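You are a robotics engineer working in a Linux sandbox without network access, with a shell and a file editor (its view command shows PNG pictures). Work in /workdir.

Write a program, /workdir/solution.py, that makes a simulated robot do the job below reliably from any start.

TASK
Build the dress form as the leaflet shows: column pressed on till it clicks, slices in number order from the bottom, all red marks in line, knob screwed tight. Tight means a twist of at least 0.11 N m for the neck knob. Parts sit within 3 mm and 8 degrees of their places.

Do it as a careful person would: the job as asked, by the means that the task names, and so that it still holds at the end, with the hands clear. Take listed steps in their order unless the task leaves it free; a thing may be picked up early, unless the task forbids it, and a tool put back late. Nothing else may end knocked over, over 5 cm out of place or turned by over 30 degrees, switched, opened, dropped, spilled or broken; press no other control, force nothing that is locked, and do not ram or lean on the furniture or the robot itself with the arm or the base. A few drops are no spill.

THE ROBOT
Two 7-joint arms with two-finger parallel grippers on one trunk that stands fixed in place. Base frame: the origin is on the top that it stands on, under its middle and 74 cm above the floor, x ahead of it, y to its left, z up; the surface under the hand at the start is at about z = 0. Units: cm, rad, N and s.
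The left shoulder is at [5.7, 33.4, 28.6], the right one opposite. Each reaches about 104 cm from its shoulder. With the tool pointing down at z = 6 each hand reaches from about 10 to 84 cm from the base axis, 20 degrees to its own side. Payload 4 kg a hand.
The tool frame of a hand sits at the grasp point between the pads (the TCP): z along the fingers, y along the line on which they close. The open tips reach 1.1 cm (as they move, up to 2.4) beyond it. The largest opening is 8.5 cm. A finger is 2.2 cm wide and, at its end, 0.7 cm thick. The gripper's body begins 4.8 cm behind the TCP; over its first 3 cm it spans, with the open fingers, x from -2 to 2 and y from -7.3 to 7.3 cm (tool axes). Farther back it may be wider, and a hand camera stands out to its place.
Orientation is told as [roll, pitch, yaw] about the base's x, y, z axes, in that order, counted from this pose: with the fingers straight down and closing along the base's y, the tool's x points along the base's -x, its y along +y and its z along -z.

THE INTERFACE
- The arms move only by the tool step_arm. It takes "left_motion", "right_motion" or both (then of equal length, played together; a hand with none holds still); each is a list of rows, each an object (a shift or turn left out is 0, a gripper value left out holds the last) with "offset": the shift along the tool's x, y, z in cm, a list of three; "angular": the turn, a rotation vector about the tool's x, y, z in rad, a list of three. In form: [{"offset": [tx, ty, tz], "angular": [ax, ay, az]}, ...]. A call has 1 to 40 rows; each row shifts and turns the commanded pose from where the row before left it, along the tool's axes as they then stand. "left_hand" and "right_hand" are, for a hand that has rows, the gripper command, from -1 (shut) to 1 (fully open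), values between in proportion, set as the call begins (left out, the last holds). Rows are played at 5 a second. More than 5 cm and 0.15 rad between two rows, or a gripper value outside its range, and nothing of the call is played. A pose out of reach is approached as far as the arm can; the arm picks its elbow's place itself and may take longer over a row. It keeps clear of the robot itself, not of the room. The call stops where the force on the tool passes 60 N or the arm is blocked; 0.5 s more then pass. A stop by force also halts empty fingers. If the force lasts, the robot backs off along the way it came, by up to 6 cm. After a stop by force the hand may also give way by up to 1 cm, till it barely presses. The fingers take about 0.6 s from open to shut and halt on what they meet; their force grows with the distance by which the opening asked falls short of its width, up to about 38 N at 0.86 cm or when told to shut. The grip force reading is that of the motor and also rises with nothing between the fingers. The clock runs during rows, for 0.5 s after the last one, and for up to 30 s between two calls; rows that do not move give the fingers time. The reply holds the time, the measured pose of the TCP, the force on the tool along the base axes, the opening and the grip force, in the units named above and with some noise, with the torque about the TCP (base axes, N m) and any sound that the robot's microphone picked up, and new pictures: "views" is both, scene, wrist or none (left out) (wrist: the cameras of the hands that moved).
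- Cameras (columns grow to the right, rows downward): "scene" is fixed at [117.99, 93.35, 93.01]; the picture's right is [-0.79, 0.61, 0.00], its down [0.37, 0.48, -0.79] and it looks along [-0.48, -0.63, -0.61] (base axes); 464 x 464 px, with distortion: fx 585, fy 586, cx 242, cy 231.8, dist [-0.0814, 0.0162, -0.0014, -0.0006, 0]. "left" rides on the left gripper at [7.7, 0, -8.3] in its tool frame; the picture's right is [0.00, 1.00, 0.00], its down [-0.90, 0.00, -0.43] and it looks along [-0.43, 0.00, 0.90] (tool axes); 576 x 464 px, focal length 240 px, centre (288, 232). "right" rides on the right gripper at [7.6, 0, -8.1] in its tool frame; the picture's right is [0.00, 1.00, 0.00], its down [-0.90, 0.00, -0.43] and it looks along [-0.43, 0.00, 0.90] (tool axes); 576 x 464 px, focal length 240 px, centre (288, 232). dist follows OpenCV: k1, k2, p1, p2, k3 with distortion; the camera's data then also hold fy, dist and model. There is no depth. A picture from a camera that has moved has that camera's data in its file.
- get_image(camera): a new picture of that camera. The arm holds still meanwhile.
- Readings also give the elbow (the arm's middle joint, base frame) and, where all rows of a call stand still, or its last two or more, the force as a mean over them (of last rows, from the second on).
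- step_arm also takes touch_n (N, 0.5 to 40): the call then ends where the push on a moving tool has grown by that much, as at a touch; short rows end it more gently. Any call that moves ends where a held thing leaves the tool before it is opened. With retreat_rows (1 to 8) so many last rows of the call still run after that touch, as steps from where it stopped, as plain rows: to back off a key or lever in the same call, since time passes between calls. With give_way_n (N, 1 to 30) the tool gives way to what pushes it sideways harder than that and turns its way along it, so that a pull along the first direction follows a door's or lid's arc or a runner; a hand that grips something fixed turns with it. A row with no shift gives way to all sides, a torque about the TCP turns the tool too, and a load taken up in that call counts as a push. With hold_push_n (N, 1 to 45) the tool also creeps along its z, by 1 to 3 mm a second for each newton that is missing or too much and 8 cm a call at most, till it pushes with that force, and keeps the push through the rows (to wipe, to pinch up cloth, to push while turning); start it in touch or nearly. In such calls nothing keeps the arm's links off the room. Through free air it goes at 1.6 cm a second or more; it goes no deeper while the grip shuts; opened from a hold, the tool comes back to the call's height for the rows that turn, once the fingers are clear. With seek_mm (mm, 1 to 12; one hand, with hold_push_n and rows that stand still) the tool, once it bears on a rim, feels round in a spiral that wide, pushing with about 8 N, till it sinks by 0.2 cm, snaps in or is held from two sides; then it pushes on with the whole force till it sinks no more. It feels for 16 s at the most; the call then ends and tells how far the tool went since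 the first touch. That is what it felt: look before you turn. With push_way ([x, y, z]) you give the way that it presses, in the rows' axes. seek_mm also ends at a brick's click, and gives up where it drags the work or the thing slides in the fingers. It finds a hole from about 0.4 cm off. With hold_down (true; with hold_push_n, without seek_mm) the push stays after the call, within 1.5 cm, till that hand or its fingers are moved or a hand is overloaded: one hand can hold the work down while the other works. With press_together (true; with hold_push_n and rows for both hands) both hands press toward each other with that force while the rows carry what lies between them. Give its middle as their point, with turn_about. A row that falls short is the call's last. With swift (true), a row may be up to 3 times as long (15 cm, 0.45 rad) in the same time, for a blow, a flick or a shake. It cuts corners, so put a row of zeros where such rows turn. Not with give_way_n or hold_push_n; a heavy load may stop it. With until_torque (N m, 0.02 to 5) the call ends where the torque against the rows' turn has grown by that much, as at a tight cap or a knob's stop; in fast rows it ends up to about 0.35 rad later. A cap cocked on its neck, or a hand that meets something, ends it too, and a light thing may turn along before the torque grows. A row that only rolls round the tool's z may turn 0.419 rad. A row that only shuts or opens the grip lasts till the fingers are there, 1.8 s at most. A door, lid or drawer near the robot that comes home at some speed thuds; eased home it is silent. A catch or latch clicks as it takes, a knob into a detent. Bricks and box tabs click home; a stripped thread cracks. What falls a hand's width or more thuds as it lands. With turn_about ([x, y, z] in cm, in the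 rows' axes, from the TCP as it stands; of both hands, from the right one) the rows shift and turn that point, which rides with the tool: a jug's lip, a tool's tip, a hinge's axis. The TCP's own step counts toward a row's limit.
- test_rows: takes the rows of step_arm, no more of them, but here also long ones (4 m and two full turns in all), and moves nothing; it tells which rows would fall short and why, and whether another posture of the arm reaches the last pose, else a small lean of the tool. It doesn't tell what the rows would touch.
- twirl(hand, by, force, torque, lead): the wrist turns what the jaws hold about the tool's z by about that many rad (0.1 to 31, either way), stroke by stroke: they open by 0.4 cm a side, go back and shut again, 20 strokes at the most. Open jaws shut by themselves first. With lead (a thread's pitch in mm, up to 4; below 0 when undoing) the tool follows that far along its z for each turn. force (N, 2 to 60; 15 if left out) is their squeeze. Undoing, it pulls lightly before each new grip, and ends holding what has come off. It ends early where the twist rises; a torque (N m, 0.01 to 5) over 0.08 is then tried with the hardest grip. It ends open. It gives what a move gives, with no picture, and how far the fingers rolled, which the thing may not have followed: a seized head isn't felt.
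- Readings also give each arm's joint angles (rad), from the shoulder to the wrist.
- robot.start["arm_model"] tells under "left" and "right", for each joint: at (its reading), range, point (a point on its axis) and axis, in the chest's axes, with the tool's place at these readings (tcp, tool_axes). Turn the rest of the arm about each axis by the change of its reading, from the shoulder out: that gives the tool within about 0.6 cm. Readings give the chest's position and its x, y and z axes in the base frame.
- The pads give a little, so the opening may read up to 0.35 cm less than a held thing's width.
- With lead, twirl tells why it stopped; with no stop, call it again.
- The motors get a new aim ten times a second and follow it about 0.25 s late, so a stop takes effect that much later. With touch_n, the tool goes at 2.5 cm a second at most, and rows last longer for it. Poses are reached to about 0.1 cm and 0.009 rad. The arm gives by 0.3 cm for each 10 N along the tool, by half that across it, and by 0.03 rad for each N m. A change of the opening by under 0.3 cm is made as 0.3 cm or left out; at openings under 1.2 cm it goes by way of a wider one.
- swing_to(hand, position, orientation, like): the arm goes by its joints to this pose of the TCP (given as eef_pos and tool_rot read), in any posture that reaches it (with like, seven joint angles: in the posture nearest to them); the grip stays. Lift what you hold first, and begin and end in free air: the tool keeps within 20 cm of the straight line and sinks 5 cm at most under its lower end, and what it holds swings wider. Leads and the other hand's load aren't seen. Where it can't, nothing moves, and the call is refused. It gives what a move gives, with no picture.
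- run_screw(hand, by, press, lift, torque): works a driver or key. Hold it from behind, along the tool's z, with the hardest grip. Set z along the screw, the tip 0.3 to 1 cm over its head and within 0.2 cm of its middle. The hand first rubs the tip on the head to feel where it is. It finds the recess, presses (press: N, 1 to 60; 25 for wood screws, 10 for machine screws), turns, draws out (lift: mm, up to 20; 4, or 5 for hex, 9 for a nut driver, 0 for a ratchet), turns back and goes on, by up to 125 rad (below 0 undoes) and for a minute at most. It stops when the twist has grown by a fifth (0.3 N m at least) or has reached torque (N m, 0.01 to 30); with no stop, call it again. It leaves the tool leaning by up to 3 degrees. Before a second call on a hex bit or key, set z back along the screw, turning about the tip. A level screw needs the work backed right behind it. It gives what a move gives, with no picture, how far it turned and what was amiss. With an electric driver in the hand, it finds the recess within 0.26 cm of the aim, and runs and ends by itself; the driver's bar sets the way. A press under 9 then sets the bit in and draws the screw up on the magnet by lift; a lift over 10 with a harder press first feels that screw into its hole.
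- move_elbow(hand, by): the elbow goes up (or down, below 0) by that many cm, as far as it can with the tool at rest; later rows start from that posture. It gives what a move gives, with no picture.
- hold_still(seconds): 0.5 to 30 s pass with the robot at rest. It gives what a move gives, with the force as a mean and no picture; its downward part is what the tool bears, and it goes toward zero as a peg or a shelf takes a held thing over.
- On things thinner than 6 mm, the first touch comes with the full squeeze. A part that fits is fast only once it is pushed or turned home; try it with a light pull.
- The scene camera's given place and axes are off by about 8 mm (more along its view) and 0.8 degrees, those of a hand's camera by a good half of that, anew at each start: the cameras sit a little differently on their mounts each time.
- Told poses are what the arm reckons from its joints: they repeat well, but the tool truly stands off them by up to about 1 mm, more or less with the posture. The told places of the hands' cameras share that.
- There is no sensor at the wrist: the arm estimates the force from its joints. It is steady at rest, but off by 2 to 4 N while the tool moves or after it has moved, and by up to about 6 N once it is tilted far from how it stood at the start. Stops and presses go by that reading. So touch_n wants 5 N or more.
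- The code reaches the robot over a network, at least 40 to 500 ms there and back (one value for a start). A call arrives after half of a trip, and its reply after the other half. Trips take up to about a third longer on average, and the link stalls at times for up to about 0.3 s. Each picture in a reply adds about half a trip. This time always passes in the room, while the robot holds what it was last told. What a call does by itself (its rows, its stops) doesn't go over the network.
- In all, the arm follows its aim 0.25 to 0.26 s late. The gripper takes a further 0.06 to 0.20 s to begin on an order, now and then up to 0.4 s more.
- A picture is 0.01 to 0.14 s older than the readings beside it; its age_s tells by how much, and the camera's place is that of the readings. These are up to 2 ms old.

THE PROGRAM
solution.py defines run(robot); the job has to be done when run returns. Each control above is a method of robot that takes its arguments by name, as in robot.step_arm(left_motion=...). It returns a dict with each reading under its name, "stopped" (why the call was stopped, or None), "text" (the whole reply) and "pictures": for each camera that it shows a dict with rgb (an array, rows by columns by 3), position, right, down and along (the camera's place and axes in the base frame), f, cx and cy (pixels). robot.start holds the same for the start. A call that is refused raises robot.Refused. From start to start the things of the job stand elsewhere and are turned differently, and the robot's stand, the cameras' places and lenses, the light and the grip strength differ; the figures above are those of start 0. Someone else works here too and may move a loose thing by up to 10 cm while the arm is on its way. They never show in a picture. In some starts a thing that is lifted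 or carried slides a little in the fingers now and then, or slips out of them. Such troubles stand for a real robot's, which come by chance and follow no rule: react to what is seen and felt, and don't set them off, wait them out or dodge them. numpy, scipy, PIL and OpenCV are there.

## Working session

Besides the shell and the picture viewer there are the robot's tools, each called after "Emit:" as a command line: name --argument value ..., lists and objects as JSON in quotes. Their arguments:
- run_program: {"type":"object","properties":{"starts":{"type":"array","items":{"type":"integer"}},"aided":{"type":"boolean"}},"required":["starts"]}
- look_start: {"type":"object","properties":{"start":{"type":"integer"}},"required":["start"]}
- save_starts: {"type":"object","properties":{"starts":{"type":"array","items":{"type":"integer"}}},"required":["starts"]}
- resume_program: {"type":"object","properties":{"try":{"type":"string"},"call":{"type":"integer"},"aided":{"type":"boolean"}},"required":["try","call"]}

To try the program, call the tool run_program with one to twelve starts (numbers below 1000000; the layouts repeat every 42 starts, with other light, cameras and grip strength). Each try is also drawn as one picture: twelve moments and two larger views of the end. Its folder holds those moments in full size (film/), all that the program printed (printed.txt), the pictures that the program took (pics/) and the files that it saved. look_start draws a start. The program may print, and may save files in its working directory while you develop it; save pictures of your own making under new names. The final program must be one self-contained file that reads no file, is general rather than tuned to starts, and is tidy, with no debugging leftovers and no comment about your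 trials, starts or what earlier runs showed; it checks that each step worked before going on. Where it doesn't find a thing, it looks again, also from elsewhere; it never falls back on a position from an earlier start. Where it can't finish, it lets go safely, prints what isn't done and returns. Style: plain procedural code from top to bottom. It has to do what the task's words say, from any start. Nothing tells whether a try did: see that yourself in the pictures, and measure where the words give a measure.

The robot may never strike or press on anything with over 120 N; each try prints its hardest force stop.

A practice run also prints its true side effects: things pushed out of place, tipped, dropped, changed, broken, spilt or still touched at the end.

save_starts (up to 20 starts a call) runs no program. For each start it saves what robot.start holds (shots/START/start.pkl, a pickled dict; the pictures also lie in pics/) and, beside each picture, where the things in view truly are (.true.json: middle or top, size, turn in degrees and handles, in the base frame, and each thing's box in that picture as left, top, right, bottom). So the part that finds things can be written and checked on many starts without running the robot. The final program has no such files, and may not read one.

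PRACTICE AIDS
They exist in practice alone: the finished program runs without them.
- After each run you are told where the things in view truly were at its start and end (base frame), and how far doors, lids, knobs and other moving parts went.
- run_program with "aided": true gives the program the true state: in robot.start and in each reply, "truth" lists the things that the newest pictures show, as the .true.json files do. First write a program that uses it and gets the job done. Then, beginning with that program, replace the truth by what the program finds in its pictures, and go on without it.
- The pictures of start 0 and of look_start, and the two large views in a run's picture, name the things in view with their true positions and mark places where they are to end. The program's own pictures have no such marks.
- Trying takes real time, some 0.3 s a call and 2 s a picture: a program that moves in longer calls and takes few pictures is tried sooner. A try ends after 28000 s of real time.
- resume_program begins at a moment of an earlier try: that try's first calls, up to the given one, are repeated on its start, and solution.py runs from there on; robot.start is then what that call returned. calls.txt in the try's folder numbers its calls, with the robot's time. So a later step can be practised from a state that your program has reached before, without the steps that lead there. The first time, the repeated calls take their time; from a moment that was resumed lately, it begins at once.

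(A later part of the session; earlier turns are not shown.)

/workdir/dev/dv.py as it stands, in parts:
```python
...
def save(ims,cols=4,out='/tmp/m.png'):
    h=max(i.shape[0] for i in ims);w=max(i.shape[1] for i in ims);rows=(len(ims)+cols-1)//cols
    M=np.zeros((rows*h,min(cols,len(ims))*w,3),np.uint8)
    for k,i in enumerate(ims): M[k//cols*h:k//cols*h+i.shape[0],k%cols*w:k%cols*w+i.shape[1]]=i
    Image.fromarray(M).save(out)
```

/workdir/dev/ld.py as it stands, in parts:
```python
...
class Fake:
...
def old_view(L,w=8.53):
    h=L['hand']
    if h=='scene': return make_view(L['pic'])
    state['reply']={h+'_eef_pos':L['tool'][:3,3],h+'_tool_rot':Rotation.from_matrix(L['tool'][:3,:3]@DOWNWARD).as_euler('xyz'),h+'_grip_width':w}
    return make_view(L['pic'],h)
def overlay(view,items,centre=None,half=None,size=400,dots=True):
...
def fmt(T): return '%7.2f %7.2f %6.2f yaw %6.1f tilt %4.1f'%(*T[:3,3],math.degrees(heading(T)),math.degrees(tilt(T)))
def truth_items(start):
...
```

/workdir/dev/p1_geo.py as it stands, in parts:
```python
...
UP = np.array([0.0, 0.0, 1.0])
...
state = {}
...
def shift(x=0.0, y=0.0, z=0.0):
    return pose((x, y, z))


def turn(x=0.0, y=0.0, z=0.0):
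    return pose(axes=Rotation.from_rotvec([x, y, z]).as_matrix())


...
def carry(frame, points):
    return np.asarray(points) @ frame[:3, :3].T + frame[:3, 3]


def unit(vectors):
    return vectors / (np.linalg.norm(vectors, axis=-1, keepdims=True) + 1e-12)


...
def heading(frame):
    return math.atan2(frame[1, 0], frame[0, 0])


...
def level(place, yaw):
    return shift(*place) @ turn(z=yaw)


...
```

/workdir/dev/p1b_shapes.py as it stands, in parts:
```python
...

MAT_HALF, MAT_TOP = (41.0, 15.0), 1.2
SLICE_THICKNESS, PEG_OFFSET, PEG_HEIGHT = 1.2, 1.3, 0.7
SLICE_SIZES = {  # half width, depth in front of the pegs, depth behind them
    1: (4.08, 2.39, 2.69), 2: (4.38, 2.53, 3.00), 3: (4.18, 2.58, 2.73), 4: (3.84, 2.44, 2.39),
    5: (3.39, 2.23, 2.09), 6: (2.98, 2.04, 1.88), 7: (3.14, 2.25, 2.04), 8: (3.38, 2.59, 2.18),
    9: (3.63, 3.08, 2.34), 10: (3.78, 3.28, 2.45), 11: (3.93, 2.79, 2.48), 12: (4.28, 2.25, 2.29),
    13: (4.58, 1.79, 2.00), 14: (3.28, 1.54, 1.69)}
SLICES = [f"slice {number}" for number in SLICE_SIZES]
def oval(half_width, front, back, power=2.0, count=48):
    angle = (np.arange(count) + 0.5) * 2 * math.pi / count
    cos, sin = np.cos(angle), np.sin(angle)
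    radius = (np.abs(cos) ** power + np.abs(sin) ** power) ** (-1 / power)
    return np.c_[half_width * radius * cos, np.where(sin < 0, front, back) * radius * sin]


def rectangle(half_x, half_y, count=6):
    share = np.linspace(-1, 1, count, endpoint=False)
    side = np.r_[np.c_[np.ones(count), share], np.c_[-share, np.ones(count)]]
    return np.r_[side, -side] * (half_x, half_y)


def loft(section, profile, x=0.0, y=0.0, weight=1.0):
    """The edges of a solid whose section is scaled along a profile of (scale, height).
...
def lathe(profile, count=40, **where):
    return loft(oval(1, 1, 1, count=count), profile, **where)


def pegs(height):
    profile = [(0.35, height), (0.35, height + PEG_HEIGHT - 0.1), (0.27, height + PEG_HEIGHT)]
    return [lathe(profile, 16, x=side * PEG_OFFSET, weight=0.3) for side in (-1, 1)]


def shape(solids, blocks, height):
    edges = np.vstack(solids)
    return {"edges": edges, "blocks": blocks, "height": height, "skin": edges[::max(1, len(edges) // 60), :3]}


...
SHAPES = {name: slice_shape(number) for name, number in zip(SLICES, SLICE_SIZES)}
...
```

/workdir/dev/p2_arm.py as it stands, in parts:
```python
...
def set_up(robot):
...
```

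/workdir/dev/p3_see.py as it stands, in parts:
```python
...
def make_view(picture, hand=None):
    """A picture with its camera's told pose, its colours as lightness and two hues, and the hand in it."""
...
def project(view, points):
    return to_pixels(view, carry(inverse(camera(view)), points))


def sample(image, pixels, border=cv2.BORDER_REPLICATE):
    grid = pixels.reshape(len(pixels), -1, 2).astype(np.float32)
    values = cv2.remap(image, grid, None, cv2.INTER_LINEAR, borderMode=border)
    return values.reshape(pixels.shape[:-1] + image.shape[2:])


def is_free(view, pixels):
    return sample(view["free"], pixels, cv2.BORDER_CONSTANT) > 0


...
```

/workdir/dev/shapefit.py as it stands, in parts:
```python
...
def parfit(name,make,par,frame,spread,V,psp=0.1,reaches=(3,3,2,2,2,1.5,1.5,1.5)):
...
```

View /workdir/start0/pics/000_scene.png

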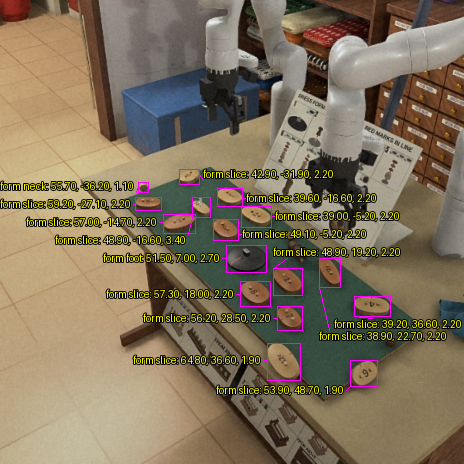

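View /tmp/m.png

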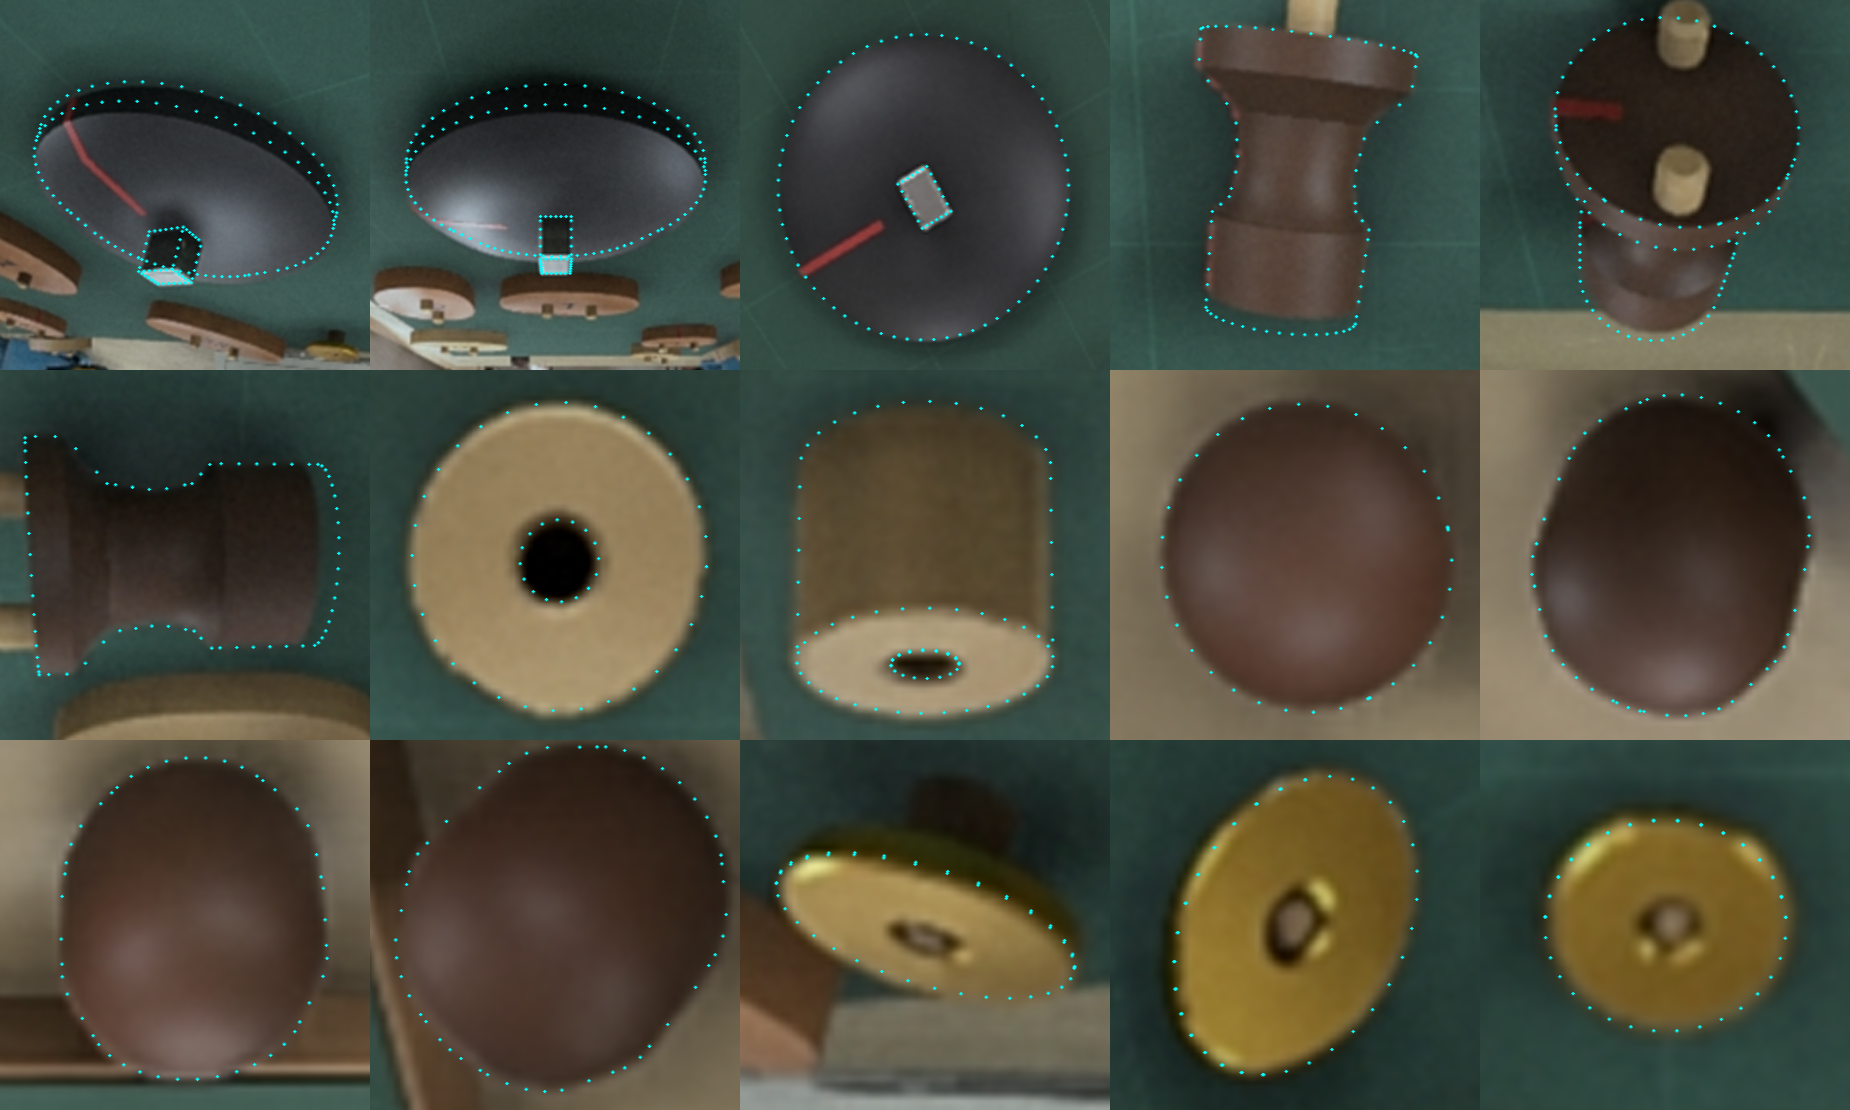

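```bash
cd /workdir; cat dev/t9.py dev/shapefit.py dev/e4.py dev/e5.py; cat dev/t5.py; ls runs/007_start7 runs/007_start7/pics | head -80
```

```text
exec(open('ld.py').read()); exec(open('shapefit.py').read())
start,LOG=pickle.load(open('../runs/007_start7/log.pkl','rb'))
set_up(Fake(start)); state['mount']=pickle.load(open('/tmp/cal7.pkl','rb'))
V=[old_view(L) for L in LOG[:23]]
T=truth_items(start)
col,knob,collar=pickle.load(open('/tmp/p7.pkl','rb'))
ims=[]
def run(name,make,par,frame,spread,vi,show,**k):
    SHAPES[name]=make(np.array(par,float))
    frame,_=fit(name,frame,[V[i] for i in vi],spread)
    f=parfit(name,make,par,frame,spread,[V[i] for i in vi],**k)
    for i in show: ims.append(overlay(V[i],[(name,f)],size=370))
    return f
def mk(sol,cores=()): 
    s=shape(sol,[],0); s['cores']=cores; return s
run('foot',lambda p:mk([lathe([(p[0],0),(p[0],p[1]),(3.6,p[2]),(1.5,p[3])],64),loft(rectangle(p[4],p[5]),[(1,p[3]),(1,p[6])])],[(4.6,4.6,0,.6,4.6),(3.4,3.4,0,1.1,3.4)]),[4.8,.6,1.25,1.6,.7,.45,3.0],T['foot'][0],[.1,.1,.02,.003,.003,.02],[0,1,2,3,4,14,15,16],[3,4,14])
run('column',lambda p:mk([lathe([(p[0],0),(p[0],p[1]),(p[2],2.1),(p[3],2.7),(p[4],p[5]),(p[6],p[7]),(p[6],p[8])])],[(1.4,1.4,0.05,1.6,1.4),(1,1,0,4,1),(1.8,1.8,4.15,4.75,1.8)]),[1.5,1.72,1.15,1.08,1.15,3.5,1.9,4.12,4.8],col,[.15,.15,.15,.04,.04,.001],[6,7,8,9,10],[6,7,9])
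run('neck',lambda p:mk([lathe([(p[0],0),(p[0],p[1])],32),lathe([(p[2],p[1]-.01),(p[2],p[1])],16)]),[1.2,2.0,.36],T['neck'][0],[.1,.1,.02,.003,.003,.001],[11,12],[11,12])
run('knob',lambda p:mk([lathe([(p[0],0),(p[1],.45),(p[2],1.0),(p[3],1.6),(p[4],2.1),(p[5],2.4),(.3,p[6])],32)]),[.95,1.15,1.25,1.2,1.0,.7,2.6],shift(*knob[:2],0),[.15,.15,.02,.003,.003,.001],[17,18,19,20,21,22],[17,18,20,22],psp=.2)
SHAPES['collar']=mk([lathe([(1.3,0),(1.3,.35)],32)])
# collar: triangulate by scanning height
best=[]
vi=[i for i in range(17) if is_free(V[i],project(V[i],np.array([[37.5,6.7,2.8]])))[0]]
for z in np.arange(2.0,3.4,.2):
    c=ray_hit(V[5],project(V[5],collar),z+.3)
    f,s=fit('collar',shift(c[0],c[1],z),[V[i] for i in vi],[.15,.15,.1,.003,.003,.001]); best.append((s,f))
f=max(best,key=lambda b:b[0])[1]
run('collar',lambda p:mk([lathe([(p[0],0),(p[0],p[1])],32)]),[1.3,.35],f,[.1,.1,.1,.003,.003,.001],vi,[5,vi[0],vi[1]])
save(ims,5)
def shapefit(V,items,iters=4):
    # items: (number, frame, prior6, list of view idx)
    nI=len(items); fr=[i[1] for i in items]
    sz={k:np.array(v,float) for k,v in SLICE_SIZES.items()}; power=2.35
    TR={1:(8.2,5.1),2:(8.8,5.5),3:(8.4,5.4),4:(7.7,4.8),5:(6.8,4.4),6:(6,4),7:(6.3,4.3),8:(6.8,4.8),9:(7.3,5.4),10:(7.6,5.8),11:(7.9,5.3),12:(8.6,4.6),13:(9.2,3.8),14:(6.6,3.2)}
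    oM=6*nI;oV=oM+12;oS=oV+6*len(V);oG=oS+42;N=oG+6
    tot=np.zeros(N)
    sp=np.concatenate([i[2] for i in items]+[np.repeat([.5,.012],3)]*2+[np.repeat([.04,.001],3)]*len(V)+[np.full(42,.2),[.3,.5,.5,.05,.05,.05]])
    for it in range(iters):
        for k in sz: SLICE_SIZES[k]=tuple(sz[k]); SHAPES[SLICES[k-1]]=slice_shape(k,power)
        H=np.diag(sp**-2.);g=-tot/sp**2; rs=[]
        for k in sz:
            for vec,val in (([2,0,0],TR[k][0]),([0,1,1],TR[k][1])):
                c=oS+3*(k-1)+np.arange(3);vec=np.array(vec,float)
                H[np.ix_(c,c)]+=np.outer(vec,vec)/.03**2; g[c]+=vec*(val-vec@sz[k])/.03**2
        for j,(k,_,_,vi) in enumerate(items):
            for v in vi:
                view=dict(V[v],told=nudged(V[v]['told'],tot[oV+6*v:][:6])); h=HANDS.index(view['hand'])
                pts,n,w=visible_edges(view,SLICES[k-1],fr[j])
                if len(pts)<10: continue
                px,sl,sc=slopes(view,fr[j],pts,n); off,cl=nearest_edges(view,px,n,2)
                peg=(np.abs(pts[:,0])<1.7)&(np.abs(pts[:,1])<.5); body=~peg
                a,f,b=sz[k]; d=np.where(pts[:,1]<0,f,b)
                u,vv=np.abs(pts[:,0]/a)+1e-6,np.abs(pts[:,1]/d)+1e-6
                radial=np.sum(sl[:,:2]*pts[:,:2],1)
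                dn=-(u**power*np.log(u)+vv**power*np.log(vv))/power
                sx=np.sign(pts[:,0])*(k<14); rad=unit(pts[:,:2]-np.c_[sx*PEG_OFFSET,0*sx])
                top=body&(pts[:,2]>1.19)
                A=np.c_[sl,sc,sc,sl[:,0]*pts[:,0]/a*body,sl[:,1]*pts[:,1]/f*body*(pts[:,1]<0),sl[:,1]*pts[:,1]/b*body*(pts[:,1]>0),
                        radial*dn*body,np.sign(radial)*top,sl[:,0]*sx*peg,np.sum(sl[:,:2]*rad,1)*peg,sl[:,2]*(pts[:,2]<.01)]
                c=np.r_[6*j+np.arange(6),oM+6*h+np.arange(6),oV+6*v+np.arange(6),oS+3*(k-1)+np.arange(3),oG,oG+1+h,oG+3,oG+4,oG+5]
                r=off-A[:,-4:]@tot[c[-4:]]
                W=w*cl/(1+(r/.5)**2)**2*4
                H[np.ix_(c,c)]+=(A.T*W)@A; g[c]+=(A.T*W)@r; rs+=list(r[top])
        st=np.linalg.solve(H,g); tot+=st
        fr=[nudged(f,st[6*j:][:6]) for j,f in enumerate(fr)]
        for h,hand in enumerate(HANDS): state['mount'][hand]=nudged(state['mount'][hand],st[oM+6*h:][:6])
        for k in sz: sz[k]=sz[k]+st[oS+3*(k-1):][:3]
        power+=st[oG]
    print('power',power,'bias,pegoff,pegr,bottom',tot[oG+1:],'mad',np.median(np.abs(rs)))
    print({k:tuple(float(round(x,2)) for x in v) for k,v in sz.items()})
    print('view sway',tot[oV:oS].reshape(-1,6).std(0))
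    return fr
def parfit(name,make,par,frame,spread,V,psp=0.1,reaches=(3,3,2,2,2,1.5,1.5,1.5)):
    par=np.array(par,float)+np.arange(len(par))*0.0013;n=len(par);tot=np.zeros(6+n+3*len(V)); sp=np.r_[spread,np.full(n,psp),np.full(3*len(V),.03)]
    for reach in reaches:
        SHAPES[name]=make(par); E=SHAPES[name]['edges'][:,:3]
        dE=[]
        for k in range(n):
            for eps in (1e-4,-1e-4):
                e=make(par+eps*np.eye(n)[k])['edges'][:,:3]
                if len(e)==len(E): break
            dE.append((e-E)/eps)
        idx={tuple(p):i for i,p in enumerate(E)}
        H=np.diag(sp**-2.);g=-tot/sp**2
        for v,view in enumerate(V):
            view=dict(view,told=view['told']@shift(*tot[6+n+3*v:][:3]))
            pts,nr,w=visible_edges(view,name,frame)
            ii=[idx[tuple(p)] for p in pts]
            px,sl,sc=slopes(view,frame,pts,nr); off,cl=nearest_edges(view,px,nr,reach)
            A=np.c_[sl,np.array([np.sum(sl[:,:3]*d[ii],1) for d in dE]).T,sc[:,:3]]
            c=np.r_[np.arange(6+n),6+n+3*v+np.arange(3)]
            W=w*cl/(1+(off/(reach*.5))**2)**2*4
            H[np.ix_(c,c)]+=(A.T*W)@A; g[c]+=(A.T*W)@off
        st=np.linalg.solve(H,g);tot+=st;frame=nudged(frame,st[:6]);par+=st[6:6+n]
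    SHAPES[name]=make(par)
    print(name,par.round(2),fmt(frame),[round(agreement(name,frame,[v]),2) for v in V])
    return frame
SHAPES={}
CAMERA = pose((7.68, 0, -8.3))
def view_goals(target, distance, leans=(0,0.2,0.4,0.6,0.8)):
    goals=[];cost=[]
    for lean in leans:
        for az in (np.arange(8)*math.pi/4 if lean else [0]):
            for yaw in np.arange(12)*math.pi/6:
                R=turn(lean*math.cos(az),lean*math.sin(az),0)@tool_at((0,0,0),yaw)@turn(y=0.14)
                ray=(R@turn(y=-0.14))[:3,2]
                goals.append(shift(*(np.array(target)-ray*distance))@R@inverse(CAMERA)); cost.append((lean,yaw))
    return np.array(goals),np.array(cost)
def look(hands,target,distance,yaw=None,period=2*math.pi,leans=(0,0.2,0.4,0.6,0.8)):
    goals,c=view_goals(target,distance,leans)
    opts=[]
    for h in hands:
        cost=ease(h,goals,hand_spheres(8.5)+[0,0,0,1.0])+3*c[:,0]+0.1*np.array([apart(g,tool(h))[1] for g in goals])
        if yaw is not None: cost+=1.5*np.abs((c[:,1]-yaw+period/2)%period-period/2)
        opts+=[(cost[k],h,k) for k in np.argsort(cost)[:8] if np.isfinite(cost[k])]
    for cc,h,k in sorted(opts):
        park(other(h)); raise_elbow(h)
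        if travel(h,goals[k],rest=2):
            r=state['robot'].get_image(camera=h)
            LOG.append(dict(hand=h,tool=tool(h),pic=r['pictures'][h],truth=r.get('truth'),q=joints(h),target=target))
            print(h,np.round(target,1),np.round(c[k],2),joints(h),state['reply']['t'])
            return True
        print('fail',h,k,state['reply']['stopped'])
    print('no view',target)
LOG=[]
def run(robot):
    import pickle,time
    set_up(robot)
    T={}
    for t in robot.start['truth']: T[(t['name'],tuple(t['size']))]=t
    foot=[t for k,t in T.items() if k[0]=='form foot'][0]
    a=math.radians(foot['yaw']-90)
    mat=level((foot['centre'][0]-1.5*math.cos(a),foot['centre'][1]-1.5*math.sin(a),0),a)
    state['fixtures']['mat']=block(mat,15,41,0,6,0)
    state['fixtures']['leaflet']=block(mat@shift(-19,-6,0)@turn(y=-0.42)@shift(-10),10,25,0,32,0)
    for h in HANDS: print(park(h), joints(h))
    LOG.append(dict(hand='scene',pic=robot.get_image(camera='scene')['pictures']['scene']))
    for h,us in (('left',(32,10)),('right',(-10,-32))):
        for u in us: look([h],carry(mat,[0,u,2]),40,a,math.pi)
        for y in (0,2.1,4.2): look([h],np.array(foot['centre']),22,a+y)
    for k,t in T.items():
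        if k[0]=='form foot': continue
        h=['left'] if t['centre'][1]>7 else ['right']
        for y in (0,math.pi): look(h,np.array(t['centre']),15,math.radians(t['yaw'])+y+1.57,leans=(0,0.2,0.4) if y else (0.4,0.6))
    pickle.dump((robot.start,LOG),open('log.pkl','wb'))

def run(robot):
    import pickle,time
    set_up(robot)
    T=[t for t in robot.start['truth'] if t['name']=='form slice']
    mat=level((49,6,0),0)
    state['fixtures']['mat']=block(mat,15,41,0,5,0)
    state['fixtures']['leaflet']=block(mat@shift(-19,-6,0)@turn(y=-0.42)@shift(-10),10,25,0,32,0)
    for h in HANDS: park(h)
    for y in (1,3.1,5.2): look(['right'],np.array([51.5,7,2.7]),22,y)
    for az in (0,-1.57): look(['right'],np.array([51.5,7,2.7]),17,az+3.14,leans=(1.15,),az=az)
    look(['right'],np.array([36.6,6.9,2]),14,3.14,leans=(0,))
    look(['right'],np.array([36.6,6.9,2]),17,3.14,leans=(1.2,),az=0)
    look(['right'],np.array([39.9,-16.4,3]),15,3.14,leans=(0,))
    for az in (0,-0.8,-1.57,1.2): look(['right'],np.array([39.9,-16.4,3]),16,az+3.14,leans=(0.9,),az=az)
    look(['right'],np.array([61.6,-31.4,2.2]),14,3.14,leans=(0,))
    look(['right'],np.array([61.6,-31.4,2.2]),16,1.57,leans=(1.1,),az=-1.57)
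    look(['right'],np.array(T[13]['centre']),16,1.57,leans=(1.1,),az=-1.57)
    for y in (1,3.1,5.2): look(['left'],np.array([51.5,7,2.7]),22,y)
    look(['left'],np.array([55.2,49.4,1.5]),15,3.14,leans=(0,))
    for az in (0,0.8,1.57,-1.57,3.14): look(['left'],np.array([55.2,49.4,1.5]),16,az+3.14,leans=(0.9,),az=az)
    pickle.dump((robot.start,LOG),open('log.pkl','wb'))
    t=T[0]; h='left'
    g=tool_at((*t['centre'][:2],1.2+0.3+2.1),math.radians(t['yaw']))
    del state['fixtures']['mat']
    travel(h,g@shift(z=-8),opening=7); move(h,[g],stride=2); move(h,[],opening=0,rest=5); print(state['reply']['text']); move(h,[g@shift(z=-8)],rest=2)
    r=robot.get_image(camera=h); LOG.append(dict(hand=h,tool=tool(h),pic=r['pictures'][h]))
    print(travel(h,shift(48,14,24)@turn(x=-1.3)@tool_at((0,0,0),1.57)))
    now=tool(h); print(now)
    g=pose(now[:3,3]+now[:3,2]*16+[0,0,0])@turn(x=1.35)@tool_at((0,0,0),1.57)@turn(y=0.14)@inverse(CAMERA)
    try:
        state['reply']=robot.swing_to(hand='right',position=g[:3,3].tolist(),orientation=Rotation.from_matrix(g[:3,:3]@DOWNWARD).as_euler('xyz').tolist())
        r=robot.get_image(camera='right'); LOG.append(dict(hand='right',tool=tool('right'),pic=r['pictures']['right']))
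    except robot.Refused as e: print(e)
    pickle.dump((robot.start,LOG),open('log.pkl','wb'))
exec(open('ld.py').read())
start,LOG=pickle.load(open('../runs/006_start14/log.pkl','rb'))
set_up(Fake(start))
state['mount'],fr=pickle.load(open('/tmp/cal14.pkl','rb'))
V=[old_view(L) for L in LOG[1:]]
mode=sys.argv[1]
for v in V:
    g=v['rgb'].mean(2)
    if mode=='gamma': v['colour']=v['rgb']/130*np.float32(0.6)
    if mode=='lin': v['colour']=((v['rgb']/130)**2.2*0.35).astype(np.float32)
allr=[]
for k in range(14):
    name=SLICES[k]; full=SHAPES[name]; a,f,b=SLICE_SIZES[k+1]
    e=full['edges']
    SHAPES['body']=dict(full,edges=e[(e[:,12]==1)&(e[:,2]>1.19)])
    out=[]
    for v in V[10+2*k:12+2*k]:
        F,s=fit('body',fr[k],[v],[.1,.1,.1,.002,.002,.02])
        pts,n,w=visible_edges(v,'body',F)
        px,sl,_=slopes(v,F,pts,n); off,cl=nearest_edges(v,px,n,2)
        rad=unit(pts[:,:2]); g=np.sum(sl[:,:2]*rad,1)
        ang=np.arctan2(pts[:,1]/np.where(pts[:,1]<0,f,b),pts[:,0]/a)
        allr+= [(k,x,y) for x,y in zip(ang,off/g)]
        # digit centre
        res=0.02; u,vv=np.meshgrid(np.arange(-3,3,res),np.arange(-1.2,1.2,res))
        im=sample(v['rgb'],project(v,carry(F,np.dstack([u,vv,0*u+1.2]))))[...,0]
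        box=(np.abs(u)<0.8) if k<13 else (u<-1)&(u>-2.9)
        bg=np.median(im[box]); m=box&(im<0.5*(bg+np.percentile(im[box],3)))
        ys=vv[m]; xs=u[m]
        SHAPES['pegs']=dict(full,edges=e[(e[:,2]>1.19)&(np.abs(e[:,0])<1.7)&(np.abs(e[:,1])<0.5)])
        pts,n,w=visible_edges(v,'pegs',F)
        px,sl,_=slopes(v,F,pts,n); off,cl=nearest_edges(v,px,n,2)
        sx=np.sign(pts[:,0]); rad=unit(pts[:,:2]-np.c_[sx*PEG_OFFSET*(k<13),0*sx])
        A=np.c_[sl[:,0],sl[:,1],sl[:,0]*sx,np.sum(sl[:,:2]*rad,1)]*cl[:,None]
        x=np.linalg.lstsq(A,off*cl,rcond=None)[0]
        out.append('%s dz %5.2f dig y %5.2f h %.2f x %5.2f peg %s'%(v['hand'][0],(inverse(fr[k])@F)[2,3],(ys.min()+ys.max())/2,np.ptp(ys),(xs.min()+xs.max())/2,x.round(2)))
    print(k+1,' | '.join(out))
allr=np.array(allr)
q=np.abs(np.arctan(np.tan(allr[:,1])))
print([round(np.median(allr[(q>i*math.pi/16)&(q<(i+1)*math.pi/16),2]),3) for i in range(8)])
runs/007_start7:
calls.txt
film
film.png
log.pkl
pics
printed.txt
solution.py

runs/007_start7/pics:
000_left.json
000_left.png
000_right.json
000_right.png
000_scene.json
000_scene.png
010_right.json
010_right.png
012_right.json
012_right.png
015_right.json
015_right.png
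019_right.json
019_right.png
021_right.json
021_right.png
024_right.json
024_right.png
026_right.json
026_right.png
029_right.json
029_right.png
031_right.json
031_right.png
034_right.json
034_right.png
037_right.json
037_right.png
039_right.json
039_right.png
042_right.json
042_right.png
044_right.json
044_right.png
049_left.json
049_left.png
053_left.json
053_left.png
055_left.json
055_left.png
060_left.json
060_left.png
062_left.json
062_left.png
065_left.json
065_left.png
067_left.json
067_left.png
070_left.json
070_left.png
074_left.json
074_left.png
080_left.json
080_left.png
084_right.json
084_right.png
```

```bash
cd /workdir/dev; cat > t10.py <<'EOF'
exec(open('ld.py').read()); exec(open('shapefit.py').read())
start,LOG=pickle.load(open('../runs/007_start7/log.pkl','rb'))
set_up(Fake(start)); state['mount']=pickle.load(open('/tmp/cal7.pkl','rb'))
V=[old_view(L) for L in LOG[:23]]
T=truth_items(start)
print(T['foot'][2],T['neck'][2])
col,knob,collar=pickle.load(open('/tmp/p7.pkl','rb'))
ims=[]
def run(name,make,par,frame,spread,vi,show,**k):
    SHAPES[name]=make(np.array(par,float))
    frame,_=fit(name,frame,[V[i] for i in vi],spread)
    f=parfit(name,make,par,frame,spread,[V[i] for i in vi],**k)
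    for i in show: ims.append(overlay(V[i],[(name,f)],size=460))
    return f
def mk(sol,cores=()): 
    s=shape(sol,[],0); s['cores']=cores; return s
ff=run('foot',lambda p:mk([lathe([(p[0],0),(p[0],p[1]),(3.6,p[2]),(1.5,p[3])],64),loft(rectangle(p[4],p[5]),[(1,p[3]),(1,p[6])])],[(4.6,4.6,0,.8,4.6),(3.4,3.4,0,1.1,3.4)]),[4.85,.85,1.3,1.5,.74,.5,3.0],T['foot'][0],[.1,.1,.005,.003,.003,.02],[0,1,2,3,4,14,15,16],[3,4,14])
cf=run('column',lambda p:mk([lathe([(p[0],0),(p[0],p[1]),(p[2],1.85),(p[3],2.5),(p[4],p[5]),(p[6],p[7]),(p[6],p[8])])]+pegs(p[8]),[(1.4,1.4,0.05,1.4,1.4),(1,1,0,4,1),(1.8,1.8,3.9,4.45,1.8)]),[1.5,1.5,1.2,1.08,1.19,3.25,1.9,3.9,4.5],col@shift(z=.3),[.15,.15,.15,.04,.04,.3],[6,7,8,9,10],[6,7,8,9,10])
pickle.dump((ff,cf),open('/tmp/p7b.pkl','wb'))
save(ims,4)
EOF
python3 t10.py
```

```text
{'name': 'form foot', 'centre': [51.5, 7.0, 2.7], 'size': [9.6, 9.6, 3.0], 'yaw': 90.0, 'tilt': 0, 'foot_top_z': [1.2, 4.2]} {'name': 'form neck', 'centre': [61.6, -31.4, 2.2], 'size': [2.4, 2.3, 2.0], 'yaw': -75.0, 'tilt': 0, 'foot_top_z': [1.2, 3.2]}
foot [4.79 0.95 1.3  1.69 0.81 0.49 3.03]   51.51    7.02   1.20 yaw   90.7 tilt  0.2 [np.float64(0.74), np.float64(0.78), np.float64(0.91), np.float64(0.51), np.float64(0.4), np.float64(0.52), np.float64(0.69), np.float64(0.65)]
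column [1.5  1.49 1.19 1.08 1.19 3.26 1.88 3.88 4.5 ]   38.17  -15.94   2.69 yaw   -8.3 tilt 84.0 [np.float64(0.74), np.float64(0.85), np.float64(0.78), np.float64(0.77), np.float64(0.63)]
```

View /tmp/m.png

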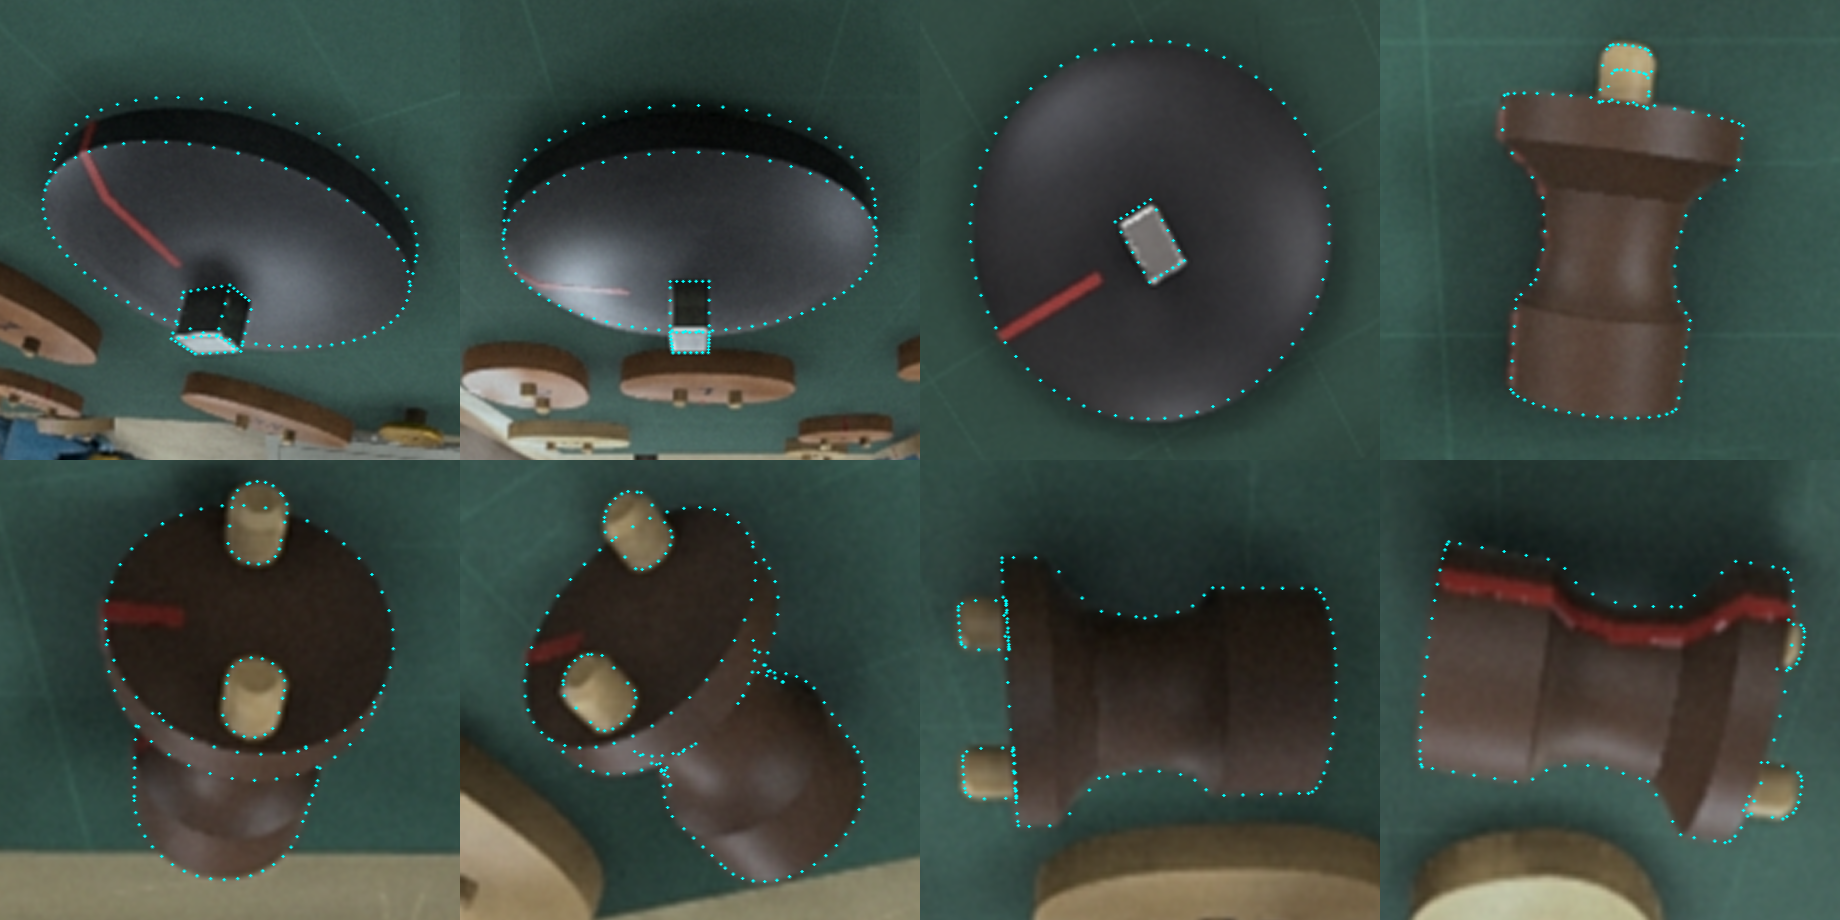

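```bash
cd /workdir/dev; python3 - <<'EOF'
s=open('p1b_shapes.py').read()
i=s.index('def shape(solids')
s=s[:i]+'''def shape(solids, height, blocks, cores=()):
    """A part: its edges, the height at which the next part sits, prisms round it and prisms inside it."""
    edges = np.vstack(solids)
    return {"edges": edges, "height": height, "blocks": blocks, "cores": cores,
            "skin": edges[np.linspace(0, len(edges) - 1, 70).astype(int), :3]}


def disc(radius, bottom, top):
    return radius, radius, bottom, top, radius


def slice_shape(number):
    half_width, front, back = SLICE_SIZES[number]
    body = loft(oval(half_width, front, back, 2.35, 96), [(1, 0), (1, SLICE_THICKNESS)])
    body[body[:, 2] < 0.01, 12] = 0.3
    deep = max(front, back)
    plate = (half_width, deep, 0, SLICE_THICKNESS, 0.9 * deep)
    if number == 14:
        stud = lathe([(0.3, SLICE_THICKNESS), (0.3, STUD_TOP)], 16, weight=0.3)
        return shape([body, stud], SLICE_THICKNESS, [plate, disc(0.3, 0, STUD_TOP)])
    return shape([body] + pegs(SLICE_THICKNESS), SLICE_THICKNESS, [plate, (1.65, 0.38, 0, 1.9, 0.38)])


def bore(radius, bottom, top):
    """The two mouths of a hole, each seen only from its own side."""
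    rims = lathe([(radius, bottom), (radius, top)], 16, weight=0.5)
    rims = rims[(np.abs(rims[:, 5]) < 0.5) & (np.abs(rims[:, 8] + rims[:, 11]) > 0.5)]
    face = np.outer(np.sign(rims[:, 8] + rims[:, 11]), UP)
    rims[:, 6:9], rims[:, 9:12] = unit(face + (1.1, 0, 0)), unit(face - (1.1, 0, 0))
    return rims


SHAPES = {name: slice_shape(number) for name, number in zip(SLICES, SLICE_SIZES)}
SHAPES["mat"] = shape([loft(rectangle(*MAT_HALF, 60), [(1, MAT_TOP - 0.01), (1, MAT_TOP)])], MAT_TOP, [])
SHAPES["foot"] = shape(
    [lathe([(4.8, 0.2), (4.8, 0.92), (3.6, 1.3), (1.5, 1.6)], 64), loft(rectangle(0.79, 0.49), [(1, 1.6), (1, 3.0)])],
    1.6, [disc(4.8, 0, 1.6), (0.8, 0.5, 0, 3.0, 0)], [disc(4.6, 0, 0.8), disc(3.4, 0, 1.1)])
SHAPES["column"] = shape(
    [lathe([(1.5, 0), (1.5, 1.5), (1.19, 1.85), (1.08, 2.5), (1.19, 3.26), (1.88, 3.88), (1.88, 4.5)])] + pegs(4.5),
    4.5, [disc(1.5, 0, 3.6), disc(1.88, 3.6, 5.2)], [disc(1.4, 0.05, 1.4), disc(1, 0.1, 4), disc(1.8, 3.9, 4.45)])
SHAPES["neck"] = shape([lathe([(1.2, 0), (1.2, 2.0)], 32), bore(0.35, 0, 2.0)], 2.0, [disc(1.2, 0, 2.0)])
SHAPES["collar"] = shape([lathe([(1.35, 0), (1.35, 0.3)], 32), bore(0.35, 0, 0.3)], 0.3, [disc(1.35, 0, 0.3)])
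SHAPES["knob"] = shape(
    [lathe([(0.92, 0), (1.19, 0.45), (1.25, 1.0), (1.23, 1.6), (1.0, 2.1), (0.6, 2.4), (0.3, 2.55), (0.02, 2.6)], 32)],
    2.6, [disc(1.25, 0, 2.6)], [disc(1.1, 0.45, 1.7)])
ORDER = ["foot", "column"] + SLICES + ["neck", "collar", "knob"]
'''
s=s.replace('MAT_HALF, MAT_TOP = (41.0, 15.0), 1.2','MAT_HALF, MAT_TOP = (15.0, 41.0), 1.2')
s=s.replace('SLICE_THICKNESS, PEG_OFFSET, PEG_HEIGHT = 1.2, 1.3, 0.7','SLICE_THICKNESS, PEG_OFFSET, PEG_HEIGHT, STUD_TOP = 1.2, 1.3, 0.7, 4.3')
open('p1b_shapes.py','w').write(s)
EOF
cat > p4_find.py <<'EOF'


# ---------------------------------------------------------------- finding the mat

def greenness(rgb):
    red, green, blue = np.moveaxis(rgb + 8, -1, 0)
    return np.minimum((green - red) / (green + red) - 0.06, (green - blue) / (green + blue) + 0.06)


def plan_grid(frame, half_x, half_y, step, height):
    x, y = np.meshgrid(np.arange(-half_x, half_x + step / 2, step), np.arange(-half_y, half_y + step / 2, step),
                       indexing="ij")
    return carry(frame, np.dstack([x, y, np.full_like(x, height)]))


def find_mat(views, about, span, yaws, step):
    """The pose of the mat, x pointing away from the robot, and the share of it that looks green."""
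    best, size = (-1, None), [int(round(2 * half / step)) for half in MAT_HALF]
    masks = [(greenness(view["rgb"]) > 0).astype(np.float32) for view in views]
    for yaw in yaws:
        frame = about @ turn(z=yaw)
        grid = plan_grid(frame, MAT_HALF[0] + span, MAT_HALF[1] + span, step, MAT_TOP)
        green, seen = np.zeros(grid.shape[:2], np.float32), np.full(grid.shape[:2], 1e-3, np.float32)
        for view, mask in zip(views, masks):
            pixels = project(view, grid)
            free = is_free(view, pixels)
            green, seen = green + free * sample(mask, pixels), seen + free
        score = ndimage.uniform_filter(green / seen - 0.15, [n | 1 for n in size], mode="constant", cval=-1)
        k = np.unravel_index(np.argmax(score), score.shape)
        if score[k] > best[0]:
            best = (score[k], level((*grid[k][:2], 0), heading(frame)))
    score, mat = best
    return mat if mat[:2, 0] @ mat[:2, 3] > 0 else mat @ turn(z=math.pi), score + 0.15
EOF
cat > t11.py <<'EOF'
exec(open('ld.py').read())
ims=[]
for s in range(20):
    start=pickle.load(open(f'../shots/{s}/start.pkl','rb')); set_up(Fake(start))
    v=make_view(start['pictures']['scene']); t=time.time()
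    mat,sc=find_mat([v],shift(50,0,0),35,np.arange(-1.57,1.57,0.05),1.0)
    mat,sc=find_mat([v],mat,3,np.arange(-.05,.051,0.01),0.3)
    T=truth_items({'truth':json.load(open(f'../shots/{s}/pics/'+[f for f in os.listdir(f'../shots/{s}/pics') if 'scene.true' in f][0]))}) if 0 else None
    print(s,fmt(mat),round(sc,2),round(time.time()-t,2))
    im=v['picture']['rgb'].copy(); im[greenness(v['rgb'])>0,1]=200
    cv2.polylines(im,[project(v,carry(mat,[[a*15,b*41,1.2] for a,b in ((1,1),(1,-1),(-1,-1),(-1,1))])).round().astype(np.int32)],True,(255,0,255))
    ims.append(im[80:,60:])
save(ims,5)
EOF
python3 t11.py; ls ../shots/3 ../shots/3/pics; head -c 600 ../shots/3/pics/*scene.true.json
```

```text
0   48.47    8.43   0.00 yaw   -1.1 tilt  0.0 0.66 0.08
1   43.65    3.14   0.00 yaw   45.3 tilt  0.0 0.74 0.08
2   41.89    4.36   0.00 yaw   45.3 tilt  0.0 0.74 0.08
3   53.97   13.62   0.00 yaw   -0.6 tilt  0.0 0.67 0.08
4   48.81    0.65   0.00 yaw   44.1 tilt  0.0 0.64 0.08
5   54.05    2.62   0.00 yaw   -0.6 tilt  0.0 0.71 0.08
6   47.86    8.44   0.00 yaw    0.0 tilt  0.0 0.68 0.08
7   48.52    6.11   0.00 yaw    0.6 tilt  0.0 0.71 0.08
8   49.85    5.40   0.00 yaw    0.0 tilt  0.0 0.66 0.08
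9   44.29    4.77   0.00 yaw   45.8 tilt  0.0 0.72 0.07
10   48.44    7.44   0.00 yaw   -0.6 tilt  0.0 0.69 0.08
11   54.06    3.32   0.00 yaw   -0.6 tilt  0.0 0.75 0.08
12   46.90    2.56   0.00 yaw   44.7 tilt  0.0 0.7 0.08
13   51.14    7.08   0.00 yaw    0.0 tilt  0.0 0.71 0.08
14   51.67    1.16   0.00 yaw    0.6 tilt  0.0 0.7 0.07
15   54.32    1.32   0.00 yaw   -0.6 tilt  0.0 0.7 0.07
16   49.19    7.10   0.00 yaw    0.0 tilt  0.0 0.64 0.08
17   54.77   -0.55   0.00 yaw   -0.6 tilt  0.0 0.71 0.08
18   45.40   -0.61   0.00 yaw   45.3 tilt  0.0 0.73 0.07
19   50.15    7.40   0.00 yaw   -1.1 tilt  0.0 0.64 0.08
../shots/3:
pics
start.pkl

../shots/3/pics:
000_left.json
000_left.png
000_left.true.json
000_right.json
000_right.png
000_right.true.json
000_scene.json
000_scene.png
000_scene.true.json
{"time_s": 0.0, "things": [{"name": "form foot", "centre": [56.5, 12.0, 2.7], "size": [9.6, 9.6, 3.0], "yaw": 90.0, "tilt": 0, "foot_top_z": [1.2, 4.2], "box": [239, 243, 278, 276]}, {"name": "form slice", "centre": [53.9, 24.2, 2.2], "size": [8.2, 5.1, 1.9], "yaw": 84.0, "tilt": 0, "foot_top_z": [1.2, 3.1], "box": [283, 274, 311, 305]}, {"name": "form slice", "centre": [44.0, -0.2, 2.2], "size": [8.8, 5.5, 1.9], "yaw": 97.0, "tilt": 0, "foot_top_z": [1.2, 3.1], "box": [258, 194, 286, 220]}, {"name": "form slice", "centre": [63.7, -11.6, 2.2], "size": [8.4, 5.4, 1.9], "yaw": 87.0, "tilt": 0, "
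```

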